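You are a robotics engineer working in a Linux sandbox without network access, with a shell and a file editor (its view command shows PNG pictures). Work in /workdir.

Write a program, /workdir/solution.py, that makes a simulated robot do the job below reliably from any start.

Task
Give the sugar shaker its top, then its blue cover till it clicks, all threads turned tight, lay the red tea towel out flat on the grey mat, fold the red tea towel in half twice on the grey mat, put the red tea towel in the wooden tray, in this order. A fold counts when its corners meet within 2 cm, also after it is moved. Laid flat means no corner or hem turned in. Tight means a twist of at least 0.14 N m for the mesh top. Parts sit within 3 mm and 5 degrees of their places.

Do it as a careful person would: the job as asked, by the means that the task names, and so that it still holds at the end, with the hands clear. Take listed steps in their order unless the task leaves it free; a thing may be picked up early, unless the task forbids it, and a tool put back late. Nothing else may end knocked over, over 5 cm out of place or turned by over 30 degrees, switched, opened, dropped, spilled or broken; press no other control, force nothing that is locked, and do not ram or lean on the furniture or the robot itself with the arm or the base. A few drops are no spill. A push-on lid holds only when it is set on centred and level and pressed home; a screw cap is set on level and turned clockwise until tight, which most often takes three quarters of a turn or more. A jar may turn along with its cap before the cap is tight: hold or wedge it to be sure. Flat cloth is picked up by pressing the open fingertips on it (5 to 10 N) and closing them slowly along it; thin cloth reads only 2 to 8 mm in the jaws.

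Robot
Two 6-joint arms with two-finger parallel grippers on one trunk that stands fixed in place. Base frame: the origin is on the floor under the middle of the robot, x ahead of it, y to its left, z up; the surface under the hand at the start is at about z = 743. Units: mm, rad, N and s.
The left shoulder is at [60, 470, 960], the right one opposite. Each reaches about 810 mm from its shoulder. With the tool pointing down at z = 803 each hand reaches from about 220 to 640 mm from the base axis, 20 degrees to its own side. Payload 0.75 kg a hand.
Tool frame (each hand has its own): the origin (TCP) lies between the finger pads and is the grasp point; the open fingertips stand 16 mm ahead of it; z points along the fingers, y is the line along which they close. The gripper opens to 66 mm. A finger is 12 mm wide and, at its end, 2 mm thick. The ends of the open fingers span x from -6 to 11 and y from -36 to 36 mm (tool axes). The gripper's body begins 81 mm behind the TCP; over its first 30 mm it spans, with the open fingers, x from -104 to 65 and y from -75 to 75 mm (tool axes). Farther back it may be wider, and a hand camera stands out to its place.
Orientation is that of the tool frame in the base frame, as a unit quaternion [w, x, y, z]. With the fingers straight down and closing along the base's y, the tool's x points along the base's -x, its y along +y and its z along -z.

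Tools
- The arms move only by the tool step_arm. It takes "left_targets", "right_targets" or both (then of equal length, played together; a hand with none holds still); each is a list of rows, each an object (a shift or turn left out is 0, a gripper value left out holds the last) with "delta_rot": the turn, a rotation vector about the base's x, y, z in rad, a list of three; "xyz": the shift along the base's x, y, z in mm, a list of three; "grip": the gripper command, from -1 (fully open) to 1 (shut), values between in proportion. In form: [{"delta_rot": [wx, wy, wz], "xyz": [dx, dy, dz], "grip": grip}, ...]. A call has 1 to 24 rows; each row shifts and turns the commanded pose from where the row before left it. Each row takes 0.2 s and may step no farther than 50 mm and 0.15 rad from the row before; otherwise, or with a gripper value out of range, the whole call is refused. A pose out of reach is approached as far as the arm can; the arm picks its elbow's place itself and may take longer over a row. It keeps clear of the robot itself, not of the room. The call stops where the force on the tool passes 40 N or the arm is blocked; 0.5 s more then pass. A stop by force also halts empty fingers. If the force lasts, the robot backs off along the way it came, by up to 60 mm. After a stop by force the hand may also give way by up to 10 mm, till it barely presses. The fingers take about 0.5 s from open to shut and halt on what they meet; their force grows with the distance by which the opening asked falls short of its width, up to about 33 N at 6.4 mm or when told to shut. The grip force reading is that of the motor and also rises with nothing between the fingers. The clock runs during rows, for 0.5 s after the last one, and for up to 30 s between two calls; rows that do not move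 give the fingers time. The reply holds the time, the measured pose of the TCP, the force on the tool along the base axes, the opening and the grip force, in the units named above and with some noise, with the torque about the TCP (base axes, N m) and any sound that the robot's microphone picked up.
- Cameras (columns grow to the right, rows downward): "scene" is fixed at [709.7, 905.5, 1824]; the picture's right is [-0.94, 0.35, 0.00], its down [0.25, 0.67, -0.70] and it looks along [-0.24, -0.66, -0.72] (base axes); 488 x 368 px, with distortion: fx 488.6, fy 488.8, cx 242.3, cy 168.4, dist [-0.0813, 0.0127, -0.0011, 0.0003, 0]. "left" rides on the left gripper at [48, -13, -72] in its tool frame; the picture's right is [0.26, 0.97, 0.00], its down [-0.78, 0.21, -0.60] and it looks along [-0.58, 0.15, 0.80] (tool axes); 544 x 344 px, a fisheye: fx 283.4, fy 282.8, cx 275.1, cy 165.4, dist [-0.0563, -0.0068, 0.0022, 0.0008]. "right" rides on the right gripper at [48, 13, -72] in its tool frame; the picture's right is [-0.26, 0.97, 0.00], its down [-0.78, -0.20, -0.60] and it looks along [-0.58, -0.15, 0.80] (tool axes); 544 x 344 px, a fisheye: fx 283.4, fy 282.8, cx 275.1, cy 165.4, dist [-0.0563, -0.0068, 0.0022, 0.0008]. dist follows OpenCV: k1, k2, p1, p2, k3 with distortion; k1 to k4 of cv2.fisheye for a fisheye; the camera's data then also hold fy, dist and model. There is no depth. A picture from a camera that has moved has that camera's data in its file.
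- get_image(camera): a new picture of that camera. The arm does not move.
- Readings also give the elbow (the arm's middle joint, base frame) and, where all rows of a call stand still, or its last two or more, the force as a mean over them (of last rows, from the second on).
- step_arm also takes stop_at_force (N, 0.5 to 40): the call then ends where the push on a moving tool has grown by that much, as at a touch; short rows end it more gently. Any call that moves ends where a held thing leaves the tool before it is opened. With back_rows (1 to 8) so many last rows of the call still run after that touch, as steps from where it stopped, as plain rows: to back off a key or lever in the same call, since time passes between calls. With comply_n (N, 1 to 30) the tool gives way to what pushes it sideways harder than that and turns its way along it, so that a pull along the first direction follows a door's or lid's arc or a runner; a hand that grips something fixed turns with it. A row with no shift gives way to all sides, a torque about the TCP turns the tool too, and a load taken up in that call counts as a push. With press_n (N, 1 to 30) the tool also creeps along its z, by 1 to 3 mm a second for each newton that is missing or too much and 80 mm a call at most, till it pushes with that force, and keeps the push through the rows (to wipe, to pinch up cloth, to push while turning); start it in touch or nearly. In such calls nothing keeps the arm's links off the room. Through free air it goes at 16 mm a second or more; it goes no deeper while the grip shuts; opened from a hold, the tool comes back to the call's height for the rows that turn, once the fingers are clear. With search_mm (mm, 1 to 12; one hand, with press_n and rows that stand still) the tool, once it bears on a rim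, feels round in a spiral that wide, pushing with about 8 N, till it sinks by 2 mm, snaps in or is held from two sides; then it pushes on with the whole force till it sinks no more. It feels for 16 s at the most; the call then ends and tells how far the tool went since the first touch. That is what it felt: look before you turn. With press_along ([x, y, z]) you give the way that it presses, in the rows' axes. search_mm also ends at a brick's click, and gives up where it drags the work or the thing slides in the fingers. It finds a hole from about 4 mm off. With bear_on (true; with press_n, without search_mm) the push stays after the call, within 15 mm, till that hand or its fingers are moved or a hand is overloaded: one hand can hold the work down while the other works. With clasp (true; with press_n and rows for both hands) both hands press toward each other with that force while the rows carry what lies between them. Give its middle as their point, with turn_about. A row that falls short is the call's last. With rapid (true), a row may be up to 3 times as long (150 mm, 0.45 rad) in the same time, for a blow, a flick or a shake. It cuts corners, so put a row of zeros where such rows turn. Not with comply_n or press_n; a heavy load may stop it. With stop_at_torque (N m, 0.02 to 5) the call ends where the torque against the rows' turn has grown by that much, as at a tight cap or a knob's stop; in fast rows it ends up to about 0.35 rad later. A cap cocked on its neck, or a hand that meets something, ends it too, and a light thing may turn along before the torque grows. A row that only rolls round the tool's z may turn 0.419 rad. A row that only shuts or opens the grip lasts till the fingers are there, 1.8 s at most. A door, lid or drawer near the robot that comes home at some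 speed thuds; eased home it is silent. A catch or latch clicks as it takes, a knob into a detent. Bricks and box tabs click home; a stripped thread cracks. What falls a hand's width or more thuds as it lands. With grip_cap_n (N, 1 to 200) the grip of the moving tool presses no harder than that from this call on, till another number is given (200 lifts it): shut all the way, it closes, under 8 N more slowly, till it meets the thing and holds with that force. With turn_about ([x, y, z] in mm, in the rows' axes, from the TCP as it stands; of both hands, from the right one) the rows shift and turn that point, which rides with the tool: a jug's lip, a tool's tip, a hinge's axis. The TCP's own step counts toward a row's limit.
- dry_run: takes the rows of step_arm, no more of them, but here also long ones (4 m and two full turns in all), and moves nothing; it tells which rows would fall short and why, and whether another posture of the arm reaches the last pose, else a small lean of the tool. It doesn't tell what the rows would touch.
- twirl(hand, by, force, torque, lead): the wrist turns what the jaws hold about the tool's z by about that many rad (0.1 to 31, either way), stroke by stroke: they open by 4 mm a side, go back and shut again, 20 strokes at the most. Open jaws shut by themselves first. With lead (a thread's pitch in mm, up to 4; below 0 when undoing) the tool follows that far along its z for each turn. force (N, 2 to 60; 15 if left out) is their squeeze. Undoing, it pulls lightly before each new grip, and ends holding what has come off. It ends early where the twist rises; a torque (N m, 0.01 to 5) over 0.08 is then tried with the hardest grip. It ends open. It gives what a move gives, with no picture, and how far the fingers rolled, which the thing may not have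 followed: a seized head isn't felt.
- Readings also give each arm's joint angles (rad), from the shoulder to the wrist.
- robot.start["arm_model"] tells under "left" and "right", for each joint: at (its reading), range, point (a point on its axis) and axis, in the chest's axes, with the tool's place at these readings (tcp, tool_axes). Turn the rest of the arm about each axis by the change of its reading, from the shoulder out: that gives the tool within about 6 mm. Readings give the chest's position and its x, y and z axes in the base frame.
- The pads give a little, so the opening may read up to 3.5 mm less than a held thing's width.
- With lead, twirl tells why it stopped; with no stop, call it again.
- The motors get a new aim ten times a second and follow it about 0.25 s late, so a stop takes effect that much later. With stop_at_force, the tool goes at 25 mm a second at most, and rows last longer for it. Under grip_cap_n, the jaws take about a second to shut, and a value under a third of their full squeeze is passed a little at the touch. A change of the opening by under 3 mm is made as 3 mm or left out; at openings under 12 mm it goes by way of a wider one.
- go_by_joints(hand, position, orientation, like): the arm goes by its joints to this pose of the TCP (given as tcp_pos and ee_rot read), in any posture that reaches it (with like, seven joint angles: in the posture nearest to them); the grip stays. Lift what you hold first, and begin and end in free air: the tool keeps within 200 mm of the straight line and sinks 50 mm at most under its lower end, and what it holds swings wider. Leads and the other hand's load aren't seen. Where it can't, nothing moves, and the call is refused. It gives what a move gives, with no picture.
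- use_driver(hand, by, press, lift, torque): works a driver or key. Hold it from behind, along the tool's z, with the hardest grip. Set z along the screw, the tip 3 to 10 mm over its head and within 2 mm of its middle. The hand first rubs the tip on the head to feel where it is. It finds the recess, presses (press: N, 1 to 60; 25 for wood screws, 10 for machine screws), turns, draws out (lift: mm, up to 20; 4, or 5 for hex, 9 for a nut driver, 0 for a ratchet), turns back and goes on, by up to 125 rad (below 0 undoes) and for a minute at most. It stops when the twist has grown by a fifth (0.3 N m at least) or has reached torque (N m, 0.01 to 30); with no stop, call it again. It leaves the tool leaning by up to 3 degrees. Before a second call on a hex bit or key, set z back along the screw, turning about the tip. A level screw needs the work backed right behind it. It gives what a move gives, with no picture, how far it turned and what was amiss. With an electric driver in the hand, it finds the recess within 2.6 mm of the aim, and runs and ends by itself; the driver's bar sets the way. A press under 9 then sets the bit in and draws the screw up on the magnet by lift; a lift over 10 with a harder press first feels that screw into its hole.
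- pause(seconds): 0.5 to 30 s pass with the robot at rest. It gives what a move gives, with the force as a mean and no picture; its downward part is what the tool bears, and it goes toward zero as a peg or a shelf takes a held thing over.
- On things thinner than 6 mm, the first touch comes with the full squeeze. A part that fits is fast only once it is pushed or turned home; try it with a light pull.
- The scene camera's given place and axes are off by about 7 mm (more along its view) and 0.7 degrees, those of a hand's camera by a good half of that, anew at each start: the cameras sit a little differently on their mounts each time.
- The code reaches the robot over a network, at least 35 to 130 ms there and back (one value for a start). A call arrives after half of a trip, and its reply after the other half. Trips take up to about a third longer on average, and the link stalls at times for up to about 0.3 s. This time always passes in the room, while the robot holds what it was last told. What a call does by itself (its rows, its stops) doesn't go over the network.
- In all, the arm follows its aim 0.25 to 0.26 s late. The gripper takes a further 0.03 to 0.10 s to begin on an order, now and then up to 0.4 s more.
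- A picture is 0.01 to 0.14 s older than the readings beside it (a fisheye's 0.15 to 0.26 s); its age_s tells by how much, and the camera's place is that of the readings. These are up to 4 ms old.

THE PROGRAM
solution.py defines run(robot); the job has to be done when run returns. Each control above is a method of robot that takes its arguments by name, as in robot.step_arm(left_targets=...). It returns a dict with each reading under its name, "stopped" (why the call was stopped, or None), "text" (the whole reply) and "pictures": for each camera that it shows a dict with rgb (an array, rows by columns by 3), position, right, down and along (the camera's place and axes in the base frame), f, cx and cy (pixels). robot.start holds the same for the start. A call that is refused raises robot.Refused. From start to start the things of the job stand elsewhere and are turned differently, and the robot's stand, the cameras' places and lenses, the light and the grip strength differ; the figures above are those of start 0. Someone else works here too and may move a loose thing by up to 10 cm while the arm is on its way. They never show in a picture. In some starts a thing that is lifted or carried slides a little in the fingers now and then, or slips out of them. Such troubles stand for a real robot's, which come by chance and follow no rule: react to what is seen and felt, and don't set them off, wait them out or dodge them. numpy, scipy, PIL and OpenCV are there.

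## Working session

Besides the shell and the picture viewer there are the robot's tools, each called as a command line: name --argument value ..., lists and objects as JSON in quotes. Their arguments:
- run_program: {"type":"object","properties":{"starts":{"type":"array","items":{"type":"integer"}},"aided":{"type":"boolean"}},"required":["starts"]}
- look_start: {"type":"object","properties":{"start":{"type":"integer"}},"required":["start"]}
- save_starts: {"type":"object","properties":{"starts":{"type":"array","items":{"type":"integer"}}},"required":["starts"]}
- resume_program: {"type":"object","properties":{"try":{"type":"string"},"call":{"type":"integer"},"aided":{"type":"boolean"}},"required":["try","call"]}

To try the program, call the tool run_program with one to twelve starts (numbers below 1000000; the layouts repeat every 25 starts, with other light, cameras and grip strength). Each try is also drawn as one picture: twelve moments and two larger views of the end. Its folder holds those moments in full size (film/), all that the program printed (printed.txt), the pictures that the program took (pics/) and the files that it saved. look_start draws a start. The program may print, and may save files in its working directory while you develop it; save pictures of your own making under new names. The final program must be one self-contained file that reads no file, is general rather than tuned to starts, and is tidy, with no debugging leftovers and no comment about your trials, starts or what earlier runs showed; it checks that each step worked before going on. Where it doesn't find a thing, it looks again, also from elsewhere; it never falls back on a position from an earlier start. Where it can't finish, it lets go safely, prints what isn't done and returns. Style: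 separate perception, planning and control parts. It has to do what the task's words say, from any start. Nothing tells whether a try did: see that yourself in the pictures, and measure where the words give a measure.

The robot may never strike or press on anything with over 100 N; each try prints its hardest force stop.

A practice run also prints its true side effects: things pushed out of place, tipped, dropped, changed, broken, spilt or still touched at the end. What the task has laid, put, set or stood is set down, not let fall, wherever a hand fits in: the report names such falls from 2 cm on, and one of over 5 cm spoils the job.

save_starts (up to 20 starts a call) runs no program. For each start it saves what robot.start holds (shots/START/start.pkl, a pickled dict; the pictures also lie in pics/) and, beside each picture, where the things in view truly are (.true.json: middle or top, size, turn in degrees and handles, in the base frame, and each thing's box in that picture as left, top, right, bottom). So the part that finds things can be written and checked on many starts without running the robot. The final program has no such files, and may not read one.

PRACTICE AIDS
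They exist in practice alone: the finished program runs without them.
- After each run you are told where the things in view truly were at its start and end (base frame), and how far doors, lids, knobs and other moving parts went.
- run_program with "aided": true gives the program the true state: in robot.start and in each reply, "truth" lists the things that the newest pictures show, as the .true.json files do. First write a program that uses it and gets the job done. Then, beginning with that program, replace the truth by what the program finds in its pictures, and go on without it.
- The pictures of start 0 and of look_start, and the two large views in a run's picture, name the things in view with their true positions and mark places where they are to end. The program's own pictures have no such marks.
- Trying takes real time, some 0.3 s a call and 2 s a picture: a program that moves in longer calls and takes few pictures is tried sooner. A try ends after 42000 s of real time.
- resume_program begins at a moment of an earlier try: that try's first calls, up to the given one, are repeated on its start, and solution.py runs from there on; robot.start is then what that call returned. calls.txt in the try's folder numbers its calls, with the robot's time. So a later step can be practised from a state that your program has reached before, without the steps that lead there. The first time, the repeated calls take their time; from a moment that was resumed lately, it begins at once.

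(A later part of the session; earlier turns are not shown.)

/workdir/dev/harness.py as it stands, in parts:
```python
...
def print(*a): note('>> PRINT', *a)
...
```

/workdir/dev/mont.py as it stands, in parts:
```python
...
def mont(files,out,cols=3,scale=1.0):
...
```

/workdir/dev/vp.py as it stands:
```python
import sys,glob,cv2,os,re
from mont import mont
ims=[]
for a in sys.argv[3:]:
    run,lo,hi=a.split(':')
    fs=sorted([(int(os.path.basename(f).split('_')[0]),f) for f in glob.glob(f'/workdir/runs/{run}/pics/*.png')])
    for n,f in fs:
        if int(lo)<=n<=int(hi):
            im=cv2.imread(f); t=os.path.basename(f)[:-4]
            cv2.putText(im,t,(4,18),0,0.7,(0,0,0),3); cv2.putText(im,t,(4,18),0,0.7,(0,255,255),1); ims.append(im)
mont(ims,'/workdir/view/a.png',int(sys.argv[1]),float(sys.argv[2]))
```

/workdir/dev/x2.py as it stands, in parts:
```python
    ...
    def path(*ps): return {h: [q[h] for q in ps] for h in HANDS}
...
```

View /workdir/view/b.png

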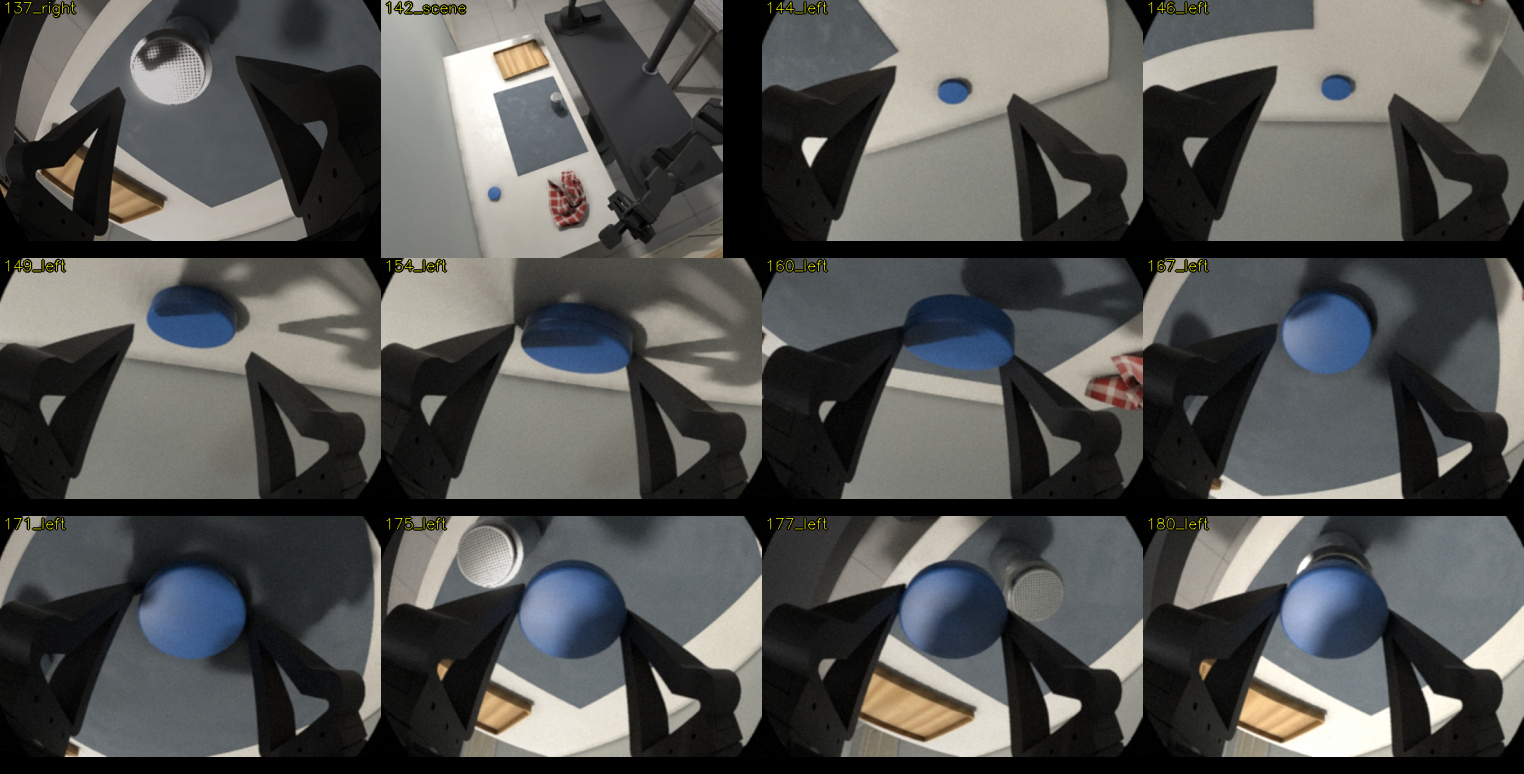

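View /workdir/view/a.png

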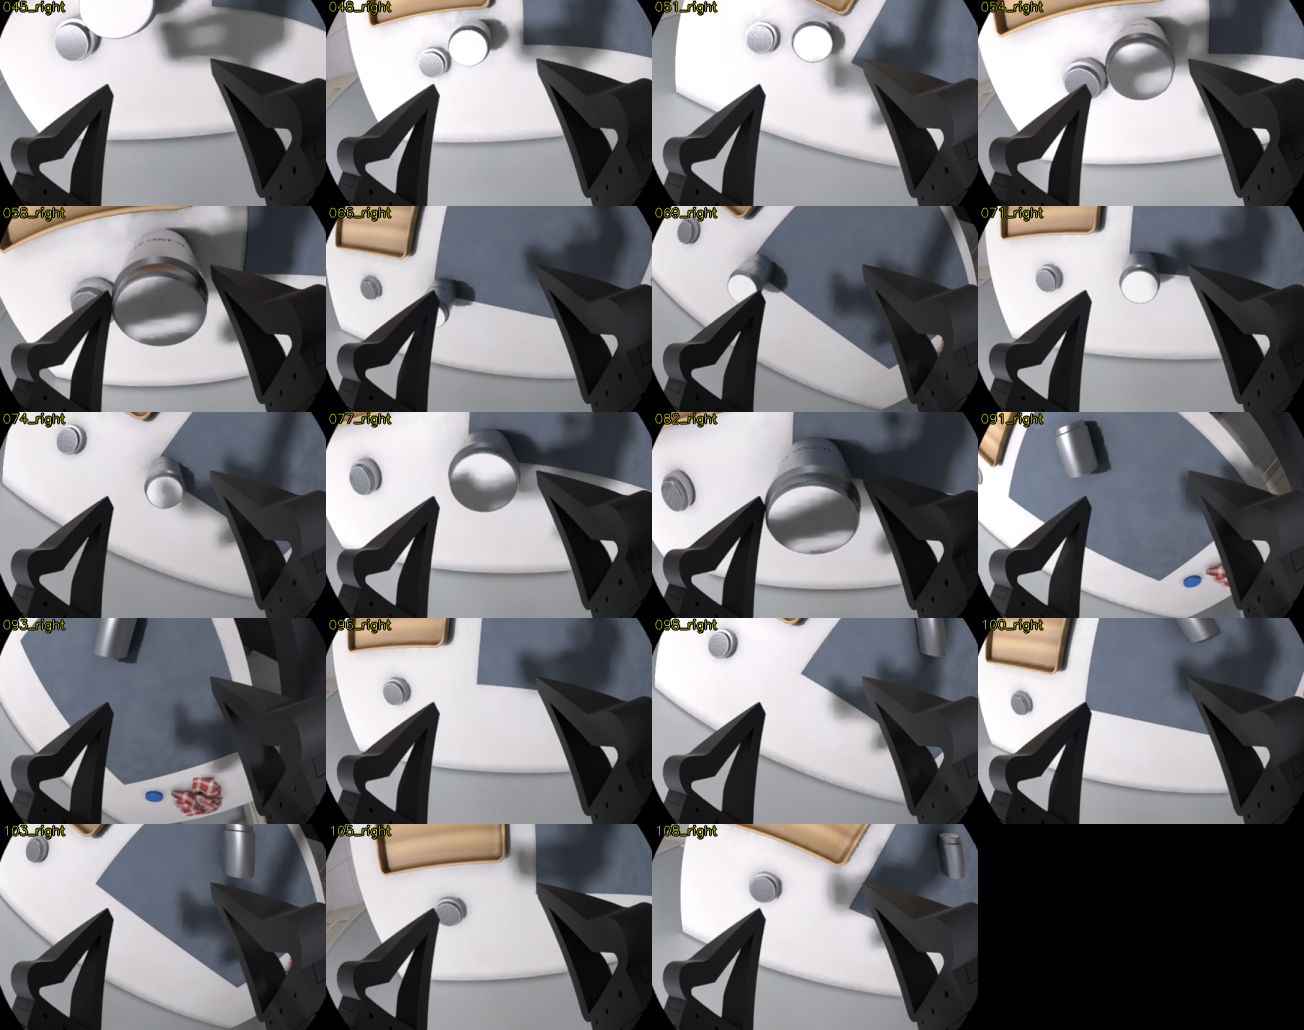

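```bash
cd /workdir/dev; python3 vp.py 3 0.9 142_start1037:180:216; sed -n '1,400p' ../src/70_spread.py
```

```text
# ======================================================================================
# Planning: spreading the towel
# ======================================================================================

HANG_POINT = np.array([390.0, 0.0, 1310.0])
HANGING_ROLL = -2.4
CATCH_Z = 860.0
FIRST_DROP = 330.0
LONGEST_DROP = 475.0
CATCH_INSET = 20.0
CORNER_OPENING = 44.0
CORNER_MARGINS = np.array([12.0, 9.0])
BEFORE_TABLE = -205.0
MAT_MARGIN = 16.0
DOG_EAR = 6.5
STRETCH_INSET = 22.0
STRETCH_FORCE = 3.0
OVERDRAW = np.array([6.0, 8.0])
OVERHANG = 42.0
FARTHEST_TOUCH = 705.0

# A hold on a corner: the angle from the tool's azimuth to the corner's bisector, how far inside the long and the short
# hem it is, and whether the cloth is pinched up into a ridge.
Hold = collections.namedtuple("Hold", "angle inset ridged")
CAUGHT = Hold(0.0, np.array([13.0, 20.0]), False)


def side_by_side(x, y, z, span, lean):
    return {hand: facing(hand, [x, y + SIDE[hand] * span / 2, z], lean) for hand in HANDS}


def hanging(hand, inward, roll, place=HANG_POINT, lean=1.4):
    """A hand that holds the towel up, rolled as far as it goes so that a corner caught from below hangs unbent."""
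    roll *= 1 - 0.3 * (inward - 0.92)
    return tip_pose(place, tool_pose(np.zeros(3), -SIDE[hand] * inward, lean, -SIDE[hand] * roll))


def half_hanging(arm, roll, goal):
    """The pose half way between holding the towel from above and hanging it up, half way to the goal."""
    return hanging(arm.hand, 0.8, 0.6 * roll, (arm.tip + goal) / 2, 0.9)


def catch_lowest_corner(rig, holder, roll, drop):
    """Takes the hanging towel's lowest corner edge-on with the free hand; gives its distance from the grip."""
    catcher, grip = other(holder), HANG_POINT.copy()

    def turns(share):
        return np.radians(10 + 85 * share), np.radians(80 + 40 * share)

    def towel_frame(share):
        return frame(grip, turn(-SIDE[holder] * turns(share)[0] * UP))

    def holder_pose(share):
        return hanging(holder, turns(share)[0], roll, grip)

    def catching(share, tip, setback):
        pose = facing(catcher, carry(towel_frame(share), tip) + CATCH_INSET * UP, 1.3, turns(share)[1])
        return shifted(pose, -setback * unit(at_height(pose[:3, 2], 0)))

    def watching(share, tip, swing, distance):
        pose = facing(catcher, np.zeros(3), 0.95, turns(share)[1] + swing)
        eye = carry(towel_frame(share), tip) + 50 * UP - distance * unit(at_height(pose[:3, 2], 0))
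        return shifted(pose, eye - carry(pose, rig.calibration.seats[catcher][:3, 3]))

    def sightings(tip, stations, distance):
        """Looks from stations (share of the turn, swing round the tip); gives the tip and the sheet's heading."""
        eyes, guesses, widths = [], [], []
        for share, swing in stations:
            for further, aside in ((0.0, 0.0), (50.0, 0.0), (30.0, 40.0), (30.0, -40.0)):
                aim = at_height(np.clip(tip, -70, 70), np.clip(tip[2] - further, -LONGEST_DROP - 15, -200))
                view = watching(share, aim, swing, distance + further) @ frame([0.0, aside, 0.0])
                carry_cloth(rig, {holder: holder_pose(share), catcher: view}, [holder], rest=6)
                camera, to_towel = rig.look(catcher, hide_arms=False), inverse(towel_frame(share))
                found = lowest_tip(camera, at_height(carry(towel_frame(share), aim), grip[2]))
                if found is not None:
                    eyes.append(carry(to_towel, camera.position))
                    guesses.append(carry(to_towel, found[0]))
                    widths.append(found[1] / length(found[0] - camera.position))
                    tip = meeting_point(eyes, guesses)
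                    break
        if len(eyes) < 2 or length(tip[:2]) > 200 or not 150 < -tip[2] < LONGEST_DROP + 50:
            raise Failure("the hanging towel's lowest corner was not seen")
        return tip, sheet_heading([heading(tip - eye) for eye in eyes], np.array(widths) * length(tip - np.array(eyes)))

    rig.hold_still([catcher], [OPEN])
    tip, sheet = sightings(-drop * UP, [(share, 0.0) for share in (0.9, 0.5, 0.1)], 270.0)
    edge_on = min(np.linspace(0, 1, 21), key=lambda share: abs(np.sin(SIDE[holder] * sum(turns(share)) - sheet)))
    crosswise = np.clip(edge_on + (0.6 if edge_on < 0.5 else -0.6), 0, 1)
    grip[2] = np.clip(CATCH_Z - tip[2], grip[2] - 100, grip[2])
    for share in (edge_on, edge_on, crosswise, crosswise):
        while share > 0.5 and not rig.arms[catcher].reaches(watching(share, tip, 0.0, 230.0)):
            share -= 0.05
        swing = 0.38 if share < 0.42 and rig.arms[catcher].reaches(watching(share, tip, 0.38, 250.0)) else -0.38
        carry_cloth(rig, {holder: holder_pose(share), catcher: watching(share, tip, swing, 250.0)}, [holder], rest=4)
        tip = sightings(tip, [(share, swing), (share, 0.0)], 230.0)[0]
        rig.move({catcher: catching(share, tip, 110.0)})
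        rig.settle({catcher: [catching(share, tip, 70.0), catching(share, tip, -18.0)]}, tolerance=4.0, speed=120.0)
        rig.hold_still([catcher], [SHUT, None, None])
        if holds_cloth(rig.arms[catcher]):
            rig.arms[catcher].hold = CAUGHT
            return length(tip)
        rig.hold_still([catcher], [OPEN])
        rig.move({catcher: catching(share, tip, 110.0)})
    raise Failure("the hanging towel's lowest corner was missed")


def bring_level(rig, holder, roll, span):
    """Brings both hands, each with its corner, to the same height."""
    catcher, level = other(holder), side_by_side(HANG_POINT[0], 0.0, 1100.0, 0.75 * span, 0.3)
    carry_cloth(rig, through({holder: half_hanging(rig.arms[holder], roll, level[holder][:3, 3]),
                              catcher: blend(rig.arms[catcher].pose, level[catcher], 0.5)}, level), HANDS)


def hand_over(rig, holder, roll):
    """Leaves the towel to the other hand, which hangs it up."""
    taker, aside = other(holder), facing(holder, [HANG_POINT[0], SIDE[holder] * 300, 1080], 0.6)
    rig.hold_still([holder], [OPEN])
    carry_cloth(rig, {holder: aside}, [taker])
    carry_cloth(rig, {taker: [half_hanging(rig.arms[taker], roll, HANG_POINT), hanging(taker, 1.5, roll)]}, [taker])


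def holding_corner(arm, tip, inward):
    """The pose in which a held corner points along a level direction into the towel."""
    return arm.leaned(tip, tool_pose(np.zeros(3), heading(inward) - arm.hold.angle))


def pinch_corners(rig, end, corners):
    """Pinches corners of the far (end 1) or near (-1) long hem along that hem, while the inner fingers stay put."""
    poses, shifts = {}, {}
    for hand, corner in corners.items():
        hem, side = (level_direction(heading(corner.inward) + sign * end * SIDE[hand] * np.pi / 4) for sign in (1, -1))
        shifts[hand] = CORNER_OPENING / 2 * hem
        point = corner.tip + (CORNER_MARGINS @ [side, hem] + shifts[hand])[:2]
        poses[hand] = pinch_pose(rig.arms[hand], point, heading(hem))
    if not pinch(rig, poses, CORNER_OPENING, shifts=shifts):
        return False
    for hand, corner in corners.items():
        azimuth = heading(poses[hand][:3, 1]) - np.pi / 2
        rig.arms[hand].hold = Hold(heading(corner.inward) - azimuth, CORNER_MARGINS + [2.0, CORNER_OPENING], True)
    return True


def take_corner(rig, hand, corner, ends=(1, 1, 1)):
    """Pinches a corner after a close look at it; the ends say along which of its hems each try closes."""
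    for end in ends:
        cloth = ClothMap(look_down(rig, {hand: corner.tip + 30 * corner.inward}, 200.0))
        corner = cloth.corner(corner.tip, corner.inward)
        if pinch_corners(rig, end, {hand: corner}):
            return
    raise Failure("the fingers closed without the towel")


def take_by_middle(rig, cloth):
    hand = nearest_hand(rig, cloth.centre)
    retire(rig, [other(hand)])
    if not pinch(rig, {hand: pinch_inside(cloth, rig.arms[hand], 44.0)}, 44.0):
        raise Failure("the fingers closed without the towel")
    return hand, FIRST_DROP


def take_by_corner(rig, cloth):
    def awkwardness(hand, corner):
        return 2 * corner.bluntness + ((rig.arms[hand].distance(corner.tip) - 420) / 50) ** 2

    hand, corner = min(itertools.product(HANDS, cloth.corners().values()), key=lambda pair: awkwardness(*pair))
    retire(rig, [other(hand)])
    take_corner(rig, hand, corner, (1, -1, 1))
    return hand, LONGEST_DROP


def lift_towel(rig, cloth):
    """Picks the towel up, a heap by its middle and else by a corner, and hangs it up; gives the hand and the drop."""
    hand = nearest_hand(rig, cloth.centre)
    retire(rig, [other(hand)])
    cloth = ClothMap(cloth.cameras + look_twice(rig, hand, cloth.centre, 320.0), MAT_Z + 10)
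    if cloth.share < 0.04:
        raise Failure("the towel is not where it was seen")
    first, second = (take_by_middle, take_by_corner) if cloth.share < 0.48 else (take_by_corner, take_by_middle)
    try:
        hand, drop = first(rig, cloth)
    except Failure:
        hand, drop = second(rig, cloth)
    arm = rig.arms[hand]
    carry_cloth(rig, {hand: [lifted(rig, [hand], 130.0)[hand],
                             facing(hand, at_height((arm.tip + HANG_POINT) / 2, 1150.0), 1.0, 1.2),
                             hanging(hand, 1.5, 0.0)]}, [hand])
    return hand, drop


def lay_diagonal(rig, span):
    """Draws the towel by its taut diagonal onto the mat, so that both free corners show; the hands keep hold."""
    x, y = rig.calibration.mat[0] - MAT_SIZE[0] / 2 + MAT_MARGIN, max(rig.calibration.mat[1], 0.0)

    def station(x, height):
        return {hand: holding_corner(arm, [x, y + SIDE[hand] * (span - 4) / 2, MAT_Z + height], [0, -SIDE[hand]])
                for hand, arm in rig.arms.items()}

    carry_cloth(rig, through(station(450.0, 320.0), station(600.0, 275.0)), HANDS, rest=2)
    carry_cloth(rig, through(station(570.0, 235.0), station(x + 60, 40.0), station(x, 14.0)), HANDS,
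                speed=140.0, rest=2)


def flaps(camera, grips):
    """Of a towel doubled between two grips: the free end of each hand's long hem, and how surely its flap is on top."""
    long, short = TOWEL_SIZE[::-1] ** 2 / length(TOWEL_SIZE)
    ends, scores = {}, dict.fromkeys(HANDS, 0.0)
    for hand in HANDS:
        along = unit(grips[other(hand)] - grips[hand])
        across = SIDE[hand] * np.array([-along[1], along[0]])
        held = grips[hand] - CATCH_INSET * along
        try:
            ends[hand] = ClothMap([camera]).corner(held + long * along + 0.92 * np.sqrt(long * short) * across,
                                                   -across - 0.2 * along, 90.0)
        except Failure:
            continue
        hem = ends[hand].tip - held
        inward = -SIDE[hand] * unit([-hem[1], hem[0]])
        scores[hand] = stripes_along(camera, held + 0.28 * hem, held + 0.68 * hem, inward)
    return ends, scores


def take_upper_flap(rig, favoured):
    """Moves one hand from the laid diagonal to the free corner on top; gives the other hand and whether it worked."""
    grips = {hand: arm.tip[:2] for hand, arm in rig.arms.items()}
    scores = flaps(rig.look("scene"), grips)[1]
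    keeper = max(HANDS, key=lambda hand: scores[hand] + 0.1 * (hand == favoured))
    free = other(keeper)
    let_go(rig, [free], 44.0)
    ends, scores = flaps(look_down(rig, {free: (grips[free] + grips[keeper]) / 2 + [110.0, 0.0]}, 300.0)[0], grips)
    if keeper not in ends or scores[keeper] < max(scores[free], 0.2):
        return keeper, False
    take_corner(rig, free, ends[keeper])
    return keeper, TOWEL_SIZE[0] < length(rig.arms[keeper].tip - rig.arms[free].tip) < TOWEL_SIZE[1]


def take_long_hem(rig, holder, drop):
    """Changes hands at the hanging towel's lowest corner till a diagonal is held, and from it gets a long hem."""
    roll, favoured = 0.0, None
    for count in range(7):
        span = catch_lowest_corner(rig, holder, roll, drop)
        bring_level(rig, holder, roll, span)
        holder = other(holder)
        if count and span > TOWEL_SIZE[1] + 30:
            lay_diagonal(rig, min(span, LONGEST_DROP) - CATCH_INSET)
            holder, taken = take_upper_flap(rig, favoured)
            if taken:
                return
            favoured = other(holder)
            carry_cloth(rig, lifted(rig, [holder], 200.0), [holder])
        roll, drop = HANGING_ROLL, LONGEST_DROP
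        hand_over(rig, other(holder), roll)
    raise Failure("no long hem of the towel was caught")


def towel_place(rig):
    """The frame of the spread towel's middle: on the mat, as near to the robot's middle as its margin lets it."""
    slack, mat = (MAT_SIZE - TOWEL_SIZE) / 2 - MAT_MARGIN, mat_frame(rig.calibration.mat)
    return mat @ frame([-slack[0], np.clip(-mat[1, 3], -slack[1], slack[1]), 0.0])


def lay_by_hem(rig, end):
    """Hangs the towel up and draws it out flat: by its far hem over the table's edge, or by its near one."""
    place, finish = towel_place(rig), end * TOWEL_SIZE[0] / 2

    def station(x, height):
        return {hand: holding_corner(arm, carry(place, [x - end * arm.hold.inset[0],
                                                        SIDE[hand] * (TOWEL_SIZE[1] / 2 - arm.hold.inset[1]), height]),
                                     [-end, -SIDE[hand]])
                for hand, arm in rig.arms.items()}

    carry_cloth(rig, through(lifted(rig, HANDS, 70.0), station(-20.0, 230.0), station(-20.0, 310.0)), HANDS)
    if end > 0:
        route = [(BEFORE_TABLE + 12, 300.0), (BEFORE_TABLE + 12, 70.0), (BEFORE_TABLE + 120, 50.0)]
    else:
        route = [(min(220.0, 650.0 - place[0, 3]), 285.0), (125.0, 245.0), (40.0, 185.0)]
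    route += [(finish - 30 * end, 35.0), (finish, 12.0)]
    carry_cloth(rig, through(*[station(*point) for point in route]), HANDS, speed=140.0)
    rig.settle(station(finish, 12.0), tolerance=3.0, speed=60.0)
    rig.move(station(finish, 4.0), speed=60.0)
    rig.hold_still(HANDS, [grip_for(12.0)])
    shifts = {hand: arm.hold.ridged * SIDE[hand] * CORNER_OPENING / 2 * place[:3, 1] for hand, arm in rig.arms.items()}
    slide_fingers(rig, shifts, 12.0, CORNER_OPENING + 4, 2.0, 8)
    rig.move(lifted(rig, HANDS, 80.0), speed=120.0)


def find_towel(rig):
    """A rough map of the towel: by the scene camera, or else by the hands' cameras."""
    retire(rig, HANDS)
    for y in (None, 420.0, 200.0):
        cameras = ([rig.look("scene")] if y is None else
                   look_down(rig, {hand: np.array([470.0, SIDE[hand] * y]) for hand in HANDS}, 380.0))
        try:
            cloth = ClothMap(cameras, MAT_Z + 15)
        except Failure:
            continue
        if cloth.share > 0.07:
            return cloth
    raise Failure("the red towel was not found")


def survey(rig, place, *stations):
    """Maps the towel from above; each station gives a point of the place's frame for each hand that looks."""
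    rise(rig, list(stations[0]), 860.0)
    return ClothMap([camera for station in stations for camera in
                     look_down(rig, {hand: carry(place, [*point, 0.0]) for hand, point in station.items()}, 230.0)])


def bluntest(corners):
    return max(corner.bluntness for corner in corners.values())


def lies_flat(rig, cloth, corners):
    """Whether the towel fills its whole rectangle, and that on the mat."""
    place, miss = fit_rectangle(corners, TOWEL_SIZE)
    tips = carry(inverse(mat_frame(rig.calibration.mat)), [at_height(corner.tip, MAT_Z) for corner in corners.values()])
    return (miss < 7.5 and bluntest(corners) < DOG_EAR and cloth.dent(place, TOWEL_SIZE) < 10
            and np.all(np.abs(tips[:, :2]) < MAT_SIZE / 2 + 12))


def hem_flaws(corners):
    """For both long hems: how much is missing of their length and of their corners."""
    return {end: abs(size - TOWEL_SIZE[1]) + 2 * max(corners[end, hand].bluntness for hand in HANDS)
            for end, size in zip((1, -1), side_lengths(corners)[1])}


def draw_over_edges(rig, corners):
    """Slides the towel past each edge of the mat and back, so that the edge catches and opens what is tucked under."""
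    place, mat = fit_rectangle(corners, TOWEL_SIZE)[0], mat_frame(rig.calibration.mat)
    points = {hand: carry(place, [0.0, 0.3 * SIDE[hand] * TOWEL_SIZE[1], 3.0]) for hand in HANDS}
    tips, trips = np.array([at_height(corner.tip, MAT_Z) for corner in corners.values()]), []
    for axis, sign in itertools.product((0, 1), (1, -1)):
        way = sign * mat[:3, axis]
        hindmost = max(np.sort(tips @ way)[2] - OVERHANG, *(point @ way + 8 for point in points.values()))
        steps = [step for step in np.arange(0.0, mat[:3, 3] @ way + MAT_SIZE[axis] / 2 - hindmost, 2.0)
                 if all(arm.distance(points[hand] + step * way) < FARTHEST_TOUCH for hand, arm in rig.arms.items())]
        trips.append(max(steps, default=0.0) * way)
    poses = {hand: upright(arm, points[hand]) for hand, arm in rig.arms.items()}
    for trip in trips + [np.zeros(3)]:
        poses = {hand: arm.leaned(points[hand] + trip, poses[hand]) for hand, arm in rig.arms.items()}
    touch_down(rig, poses, 0.0, STRETCH_FORCE)
    for trip, sign in itertools.product(trips, (1, -1)):
        slide_fingers(rig, dict.fromkeys(HANDS, sign * trip), 0.0, 0.0, STRETCH_FORCE, 12)
    rig.move(lifted(rig, HANDS, 80.0), speed=120.0)


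def stretch_diagonal(rig, corners):
    """Draws the ends of the slacker diagonal apart under the fingertips."""
    end = min((1, -1), key=lambda end: length(corners[end, "left"].tip - corners[-end, "right"].tip))
    place, poses, shifts = blend(fit_rectangle(corners, TOWEL_SIZE)[0], towel_place(rig), 0.25), {}, {}
    for hand, arm in rig.arms.items():
        corner, signs = corners[end * SIDE[hand], hand], np.array([end, 1.0]) * SIDE[hand]
        point = at_height(corner.tip + STRETCH_INSET * corner.inward, MAT_Z + 3)
        poses[hand] = arm.leaned(point, upright(arm, point))
        shifts[hand] = carry(place, [*signs * (TOWEL_SIZE / 2 + OVERDRAW), 0.0]) - at_height(corner.tip, MAT_Z)
    touch_down(rig, poses, 0.0, STRETCH_FORCE)
    slide_fingers(rig, shifts, 0.0, 0.0, STRETCH_FORCE)
    rig.move(lifted(rig, HANDS, 80.0), speed=120.0)


def smooth_towel(rig):
    """Opens and stretches the towel, or lays it anew by its better hem, till it is flat; gives its map."""
    stations = [{hand: (x, SIDE[hand] * y) for hand in HANDS} for x, y in ((115, 185), (-125, 165))]
    end, lays, remedies = 1, 0, []
    while True:
        cloth = survey(rig, towel_place(rig), *stations)
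        if cloth.share < 0.75:
            raise Failure("the towel did not open")
        corners = cloth.corners()
        if lies_flat(rig, cloth, corners):
            return cloth
        shortfall = np.max(TOWEL_SIZE - np.min(side_lengths(corners), axis=1))
        turned_in = bluntest(corners) >= DOG_EAR or shortfall > (11 if remedies else 22)
        if len(remedies) < 5 and fit_rectangle(corners, TOWEL_SIZE)[1] < 52:
            remedies.append(draw_over_edges if turned_in and draw_over_edges not in remedies[-1:] else stretch_diagonal)
            remedies[-1](rig, corners)
            continue
        flaws = hem_flaws(corners)
        end = end if flaws[end] + 8 < flaws[-end] else -end
        if lays == 3 or flaws[end] > 45:
            raise Failure("the towel did not come to lie flat")
        lays, remedies = lays + 1, []
        if pinch_corners(rig, end, {hand: corners[end, hand] for hand in HANDS}):
            lay_by_hem(rig, end)


def spread_towel(rig):
    """Lays the towel out flat on the mat; gives its map."""
    take_long_hem(rig, *lift_towel(rig, find_towel(rig)))
    lay_by_hem(rig, 1)
    return smooth_towel(rig)


def put_towel_down(rig):
    """Lays the towel on the mat if a hand holds it up, lets go and takes the hands away."""
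    idle, arm = sorted(rig.arms.values(), key=lambda arm: (holds_cloth(arm), arm.opening < THICKEST_GRIP, arm.tip[2]))
    hand, place = arm.hand, towel_place(rig)
    rig.hold_still([idle.hand], [OPEN])
    retire(rig, [idle.hand])
    if arm.opening < THICKEST_GRIP and arm.tip[2] > MAT_Z + 30:
```

View /workdir/view/a.png

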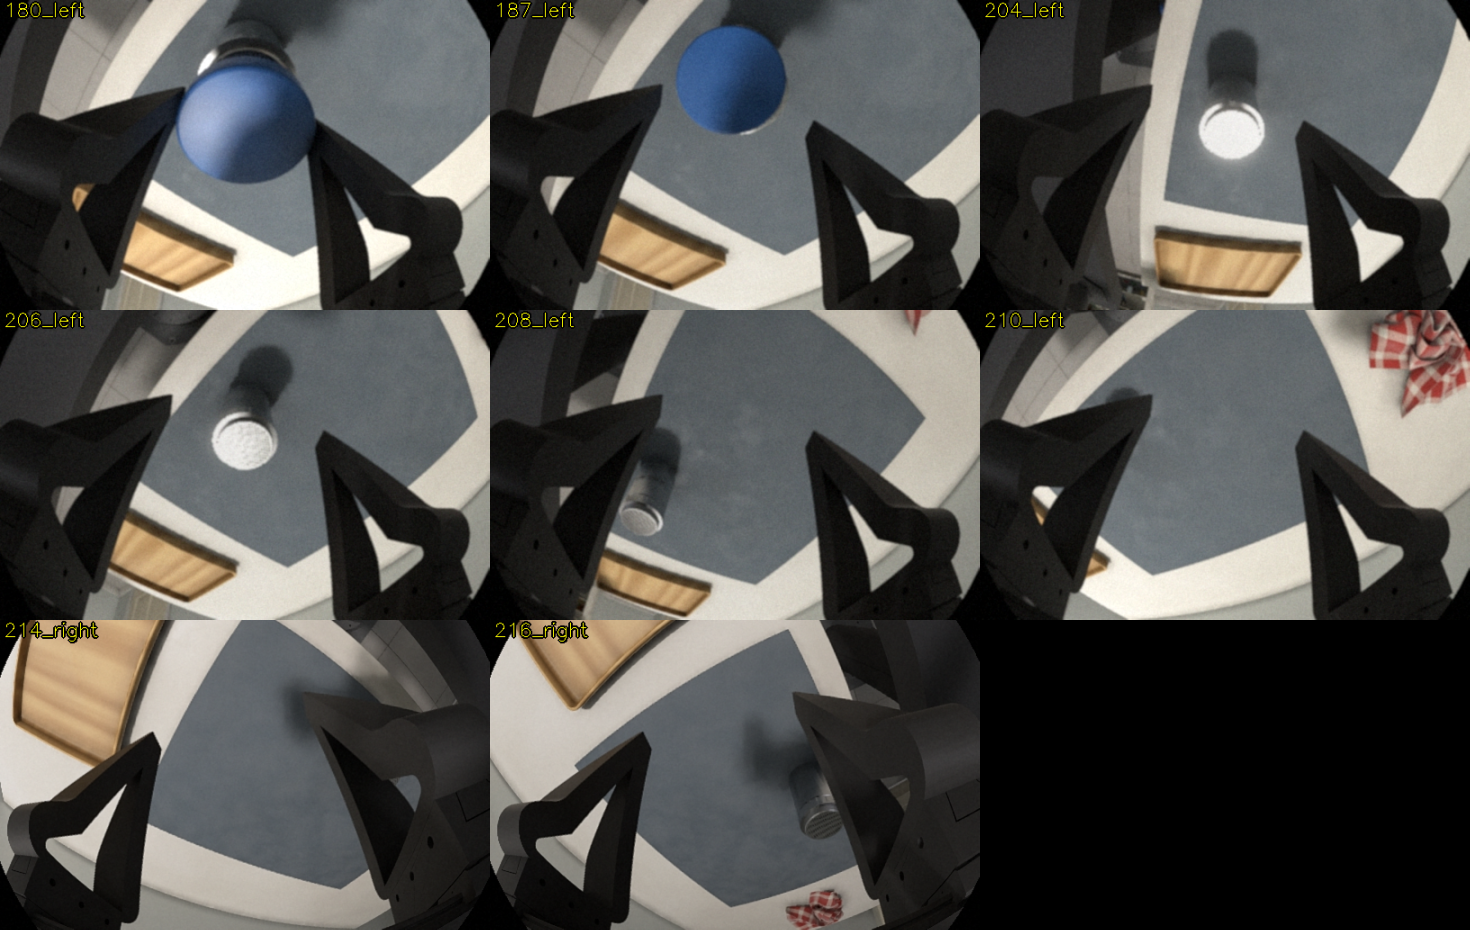

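```bash
cd /workdir/dev; cat > v90.py <<'P'
import sys,glob,cv2,os
from mont import mont
ims=[]
for run in sys.argv[1:]:
    fs=sorted([(int(os.path.basename(f).split('_')[0]),f) for f in glob.glob(f'/workdir/runs/{run}/pics/*scene.png')])
    for n,f in fs:
        if n<150: continue
        im=cv2.resize(cv2.imread(f)[20:270,90:340],None,fx=1,fy=1); t=str(n)
        cv2.putText(im,t,(4,18),0,0.7,(0,0,0),3); cv2.putText(im,t,(4,18),0,0.7,(0,255,255),1); ims.append(im)
print(len(ims)); mont(ims,'/workdir/view/a.png',9,0.8)
P
python3 v90.py 142_start1036; cat ../runs/131_*/printed.txt | grep -i "towel\|fold" | sort | uniq -c | sort -rn; cat ../src/74_fold.py
```

```text
51
     11 Setback: the folded towel's corners do not meet
      5 Setback: the folded towel bulges as over a corner that is turned in
      3 Setback: the towel did not open
      2 Setback: the first fold did not come out square
      1 Setback: the towel did not come to lie flat
      1 Setback: the hanging towel's lowest corner was missed
      1 Setback: the fingers did not get the corner of the folded towel
      1 Not done: lay out and fold the red tea towel and put it in the tray


# ======================================================================================
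# Planning: folding the towel and putting it away
# ======================================================================================

PACKET_SIZE = np.array([136.0, 203.0])
HEM_INSET = 13.0
CREASE_DEPTH = 22.0
SWING_LEAN = 0.5
FAINTEST_CREASE = 0.26

# What a packet may show at the most: the distance between its free corners and the height of a lump near them.
Limits = collections.namedtuple("Limits", "gap lump")
ON_MAT, IN_TRAY = Limits(15.5, 4.5), Limits(12.5, 6.0)
WIDEST_GAP = 20.0

# The first fold, as legs of places ahead of the towel's middle, heights, and tilts of the left and the right hand;
# the hems come down at a flat angle, so that they trail.
DRAPE = (((10, 165, 0, 0), (135, 155, 0.45, 0.3)),
         ((122, 129, 0.4, 0.25), (60, 110, 0.15, 0), (5, 82, 0, 0), (-35, 50, 0.2, 0), (-80, 18, 0.4, 0)))
DRAPE_END = (-100, 8, 0.4, 0)

# The second fold, as legs of angles round the crease's middle (degrees), heights, and reaches beyond its half length.
SWING = (((-90, 60, -3), (-88, 135, -3), (-60, 140, -3), (-25, 130, -3)),
         ((10, 105, -3), (45, 72, 2), (65, 55, 6), (77, 45, 9), (88.5, 32, 12)))
SWING_END = (88.6, 10, 14)

# The way of the packet's folded corner in the tray's frame, as legs of places and courses (degrees); the packet trails
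# behind it and so turns along the tray.
SLED = (((-65, 150, 70, -98), (-68, -30, 70, -92)),
        ((-52, -97, 70, -80), (0, -113, 62, -62), (37, -93, 48, -46), (56, -68, 25, -38)))
SLED_END = (66, -56, 8, -34)


def tilted(azimuth, tilt, lean=0.0):
    """A tool's axes that close across the azimuth, lean toward it and are tilted to its left."""
    return turn(tilt * level_direction(azimuth)) @ tool_pose(np.zeros(3), azimuth, lean)[:3, :3]


def gripping(arm, tip, azimuth, tilt=0.0, least_lean=0.0):
    """The tilted pose with the fingertips at a point that leans no more than the reach asks."""
    for lean in np.arange(least_lean, 1.2, 0.05):
        pose = tip_pose(tip, tilted(azimuth, tilt, lean))
        if arm.reaches(pose) and arm.reaches(shifted(pose, 20 * UP)):
            return pose
    raise Failure("the towel lies out of reach")


def release_crease(rig, hand, outward):
    arm = rig.arms[hand]
    rig.hold_still([hand], [grip_for(arm.opening + 12)])
    rig.move({hand: arm.leaned(arm.tip + 70 * UP + 25 * outward, arm.pose)}, speed=80.0)


def fold_lengthwise(rig, corners):
    """Lifts the flat towel by the middles of its short hems and lays it down doubled; the hands keep hold."""
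    place, poses = towel_place(rig), {}
    leans = {"left": 0.0, "right": SWING_LEAN}
    for hand, arm in rig.arms.items():
        far, near = corners[1, hand].tip, corners[-1, hand].tip
        azimuth = heading(far - near) - np.pi / 2
        middle = at_height((far + near) / 2, MAT_Z + 2) + SIDE[hand] * HEM_INSET * level_direction(azimuth)
        poses[hand] = gripping(arm, middle, azimuth, 0.0, leans[hand])
    rig.move({"right": [shifted(tool_pose(poses["right"][:3, 3], azimuth), 120 * UP) for azimuth in (0.0, -np.pi / 2)]})
    if not pinch(rig, poses, 46.0):
        raise Failure("the fingers closed without the towel")
    span = length(rig.arms["left"].tip - rig.arms["right"].tip)
    shift = np.clip(rig.calibration.mat[1] - 50, -135.0, -20.0) - place[1, 3]

    def station(x, height, *tilts):
        return {hand: gripping(rig.arms[hand], carry(place, [x, shift + SIDE[hand] * span / 2, height]),
                               heading(-place[:3, 1]), tilt, leans[hand]) for hand, tilt in zip(HANDS, tilts)}

    hanging_up, laying = ([station(*point) for point in leg] for leg in DRAPE)
    carry_cloth(rig, through(lifted(rig, HANDS, 58.0), *hanging_up), HANDS, speed=120.0, rest=3)
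    carry_cloth(rig, through(*laying), HANDS, speed=100.0)
    rig.settle(station(*DRAPE_END), speed=80.0, tolerance=3.0)


def pin_end(rig, pivot, radius):
    """Holds the strip's left end down by its hem, near its free corners; gives the strip's half length at them."""
    arm, (across, along) = rig.arms["left"], pivot[:3, :2].T
    expected = carry(pivot, [PACKET_SIZE[0] + 10, radius + HEM_INSET, 0.0])
    cameras = look_down(rig, {arm.hand: expected - 30 * across}, 190.0)
    corner = ClothMap(cameras).corner(expected, -across - along)
    miss = (corner.tip - expected[:2]) @ pivot[:2, :2]
    if not -6 < miss[0] < 7.5 or abs(miss[1]) > 20 or crease_across(cameras[0], corner) > FAINTEST_CREASE:
        raise Failure("the first fold did not come out square")
    pose = gripping(arm, at_height(corner.tip, MAT_Z + 6) - 28 * across - 12 * along, heading(-along) - 0.4, 0.0, 0.7)
    rig.move({arm.hand: shifted(pose, 50 * UP)}, grip=SHUT)
    rig.settle({arm.hand: shifted(pose, 12 * UP)}, tolerance=2.0, speed=100.0)
    rig.move({arm.hand: pose}, speed=50.0)
    rig.hold_still([arm.hand], [None] * 3, press_n=4.0, press_along=DOWN, bear_on=True)
    return radius + miss[1] - 2


def fold_across(rig):
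    """Swings the right end of the crease round the crease's middle onto its left end; gives the packet's frame."""
    arm = rig.arms["right"]
    start, goal = (at_height(rig.arms[hand].tip, MAT_Z) for hand in ("right", "left"))
    pivot = frame((start + goal) / 2, turn((heading(goal - start) - np.pi / 2) * UP))
    pivot = shifted(pivot, -CREASE_DEPTH * pivot[:3, 0])
    radius = length(goal - start) / 2
    release_crease(rig, "left", -pivot[:3, 0])
    radii = [radius, pin_end(rig, pivot, radius)]

    def station(angle, height, beyond):
        azimuth = heading(pivot[:3, 0]) + np.radians(angle)
        side, reach = np.clip(-(angle + 40) / 45, -1, 1), np.interp(angle, (0, 75), radii) + beyond
        tip = (pivot[:3, 3] + np.sqrt(reach ** 2 - height ** 2) * level_direction(azimuth)
               + side * CREASE_DEPTH * level_direction(azimuth + np.pi / 2) + height * UP)
        return {arm.hand: gripping(arm, tip, azimuth, -0.4 * np.clip(angle / 60, 0, 1), SWING_LEAN)}

    for leg in SWING:
        carry_cloth(rig, through(*[station(*point) for point in leg]), [arm.hand], speed=110.0)
    pin = rig.arms["left"].pose
    rig.move({"left": [shifted(pin, up * UP + left * LEFT) for up, left in ((5, 0), (15, 15), (50, 70))]}, speed=100.0)
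    rig.settle(station(*SWING_END), tolerance=2.0, speed=50.0)
    release_crease(rig, arm.hand, -pivot[:3, 0])
    retire(rig, ["left"])
    return pivot @ frame([*PACKET_SIZE / 2, 0.0])


def inspect_packet(rig, place, phase, limits):
    """The twice folded towel's corners, from the folded one to the stack of the free ones at the frame's far left."""
    whole = survey(rig, place, {"right": (0, 60)}, {"right": (0, -60)})
    corners = sorted(whole.corners().values(), key=lambda corner: corner.tip @ place[:2, :2] @ PACKET_SIZE)
    tips, stack = np.array([corner.tip for corner in corners]), corners[-1]
    spans = sorted(length(one - two) for one, two in itertools.combinations(tips, 2))
    if whole.share > 0.31 or np.abs(spans - np.repeat([*PACKET_SIZE, length(PACKET_SIZE)], 2)).max() > 35:
        raise Failure("the folded towel does not lie square")
    z = place[2, 3] + 7
    cloth = ClothMap(look_down(rig, {nearest_hand(rig, stack.tip): stack.tip + 28 * stack.inward}, 170.0, 0.0, 0.1), z)
    free = stacked_tips(cloth, cloth.corner(stack.tip, stack.inward), z + 2, phase)
    if length(free[:, None] - free).max() > limits.gap:
        raise Failure("the folded towel's corners do not meet")
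    if lump_height(whole.cameras + cloth.cameras, tips, place[2, 3]) > limits.lump:
        raise Failure("the folded towel bulges as over a corner that is turned in")
    retire(rig, ["left"])
    return tips


def find_tray(rig, hint=None):
    """The tray's frame, from close by."""
    hand = "right"
    tray = spot_tray([rig.look("scene")], 5.0) if hint is None else hint
    targets = [] if tray is None else [tray[:3, 3]]
    for target in targets + [np.array([x, -450.0, TABLE_Z]) for x in (420.0, 600.0)]:
        for _ in range(3):
            tray = spot_tray(look_twice(rig, hand, target, 330.0), 3.0)
            if tray is None:
                break
            if length((tray[:3, 3] - target)[:2]) < 45:
                return tray
            target = tray[:3, 3]
    raise Failure("the wooden tray was not found")


def shovel_corner(rig, arm, tip, inward):
    """Pushes one finger under a folded corner and clamps all its layers on that finger."""
    hand, shares = arm.hand, np.linspace(0, 1, 11)
    openings, poses = 44.0 - 40.0 * shares, []
    for share, opening in zip(shares, openings):
        point = at_height(tip, MAT_Z + 1) + (37 * share - 5) * inward
        pose = gripping(arm, point, heading(inward) - np.pi / 2, 0.2 + 0.3 * share ** 2)
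        poses.append(shifted(pose, opening / 2 * pose[:3, 1]))
    rig.move({hand: shifted(poses[0], 50 * UP)}, grip=grip_for(openings[0]))
    rig.settle({hand: shifted(poses[0], 14 * UP)}, tolerance=2.0, speed=120.0)
    rig.move({hand: poses[0]}, speed=60.0)
    rig.hold_still([hand], [None] * 3, press_n=6.0, press_along=DOWN)
    rows = [{"xyz": (after - before)[:3, 3].tolist(), "grip": grip_for(opening),
             "delta_rot": turn_vector(after[:3, :3] @ before[:3, :3].T).tolist()}
            for before, after, opening in zip(poses, poses[1:], openings[1:])]
    press_through(rig, {hand: rows + [{"xyz": [0.0, 0.0, 0.0], "grip": SHUT}] * 2}, 6.0)
    rig.hold_still([hand], [None, None])


def put_in_tray(rig, tips):
    """Takes the packet by its folded corner and draws it over the tray's rim; gives the tray's frame."""
    arm, tray = rig.arms["right"], find_tray(rig)
    shovel_corner(rig, arm, tips[0], level_direction(heading(tips[-1] - tips[0])))
    if not holds_cloth(arm):
        raise Failure("the fingers did not get the corner of the folded towel")

    def station(x, y, height, course):
        axes = tilted(heading(tray[:3, 0]) + np.radians(course + 90), 0.5)
        return {arm.hand: arm.leaned(carry(tray, [x, y, height]), axes)}

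    carry_cloth(rig, {arm.hand: shifted(arm.pose, 40 * UP - 20 * LEFT)}, [arm.hand], speed=110.0)
    for leg in SLED:
        carry_cloth(rig, through(*[station(*point) for point in leg]), [arm.hand], speed=110.0)
    rig.settle(station(*SLED_END), tolerance=3.0, speed=50.0)
    outward = tray[:3, :3] @ level_direction(np.radians(SLED_END[3]))
    rig.move({arm.hand: shifted(arm.pose, 8 * UP + 4 * outward)}, speed=15.0, grip=grip_for(36.0), rest=1)
    way_out = [arm.leaned(arm.tip + up * UP + out * outward, arm.pose) for up, out in ((8, 12), (80, 25))]
    rig.move({arm.hand: way_out}, speed=80.0)
    return tray


def check_tray(rig, tray, phase):
    """Looks whether the packet lies square and within the tray's rim."""
    tray = find_tray(rig, tray)
    tips = inspect_packet(rig, tray @ frame(np.zeros(3), turn(np.pi / 2 * UP)), phase, IN_TRAY)
    tips = (tips - tray[:2, 3]) @ tray[:2, :2]
    if np.any(np.abs(tips) > TRAY_SIZE / 2 + 18) or length(tips.mean(0)) > 58:
        raise Failure("the folded towel does not lie within the tray")


def fold_and_store(rig, setbacks):
    """Takes the towel from wherever it lies to the tray; each setback narrows the margin asked for on the mat."""
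    limits = ON_MAT._replace(gap=min(ON_MAT.gap + 0.75 * setbacks, WIDEST_GAP))
    cloth = spread_towel(rig)
    corners = cloth.corners()
    phase = plaid_phase(cloth, corners[-1, "right"], MAT_Z + 2)[0]
    fold_lengthwise(rig, corners)
    tips = inspect_packet(rig, fold_across(rig), phase, limits)
    check_tray(rig, put_in_tray(rig, tips), phase)
```

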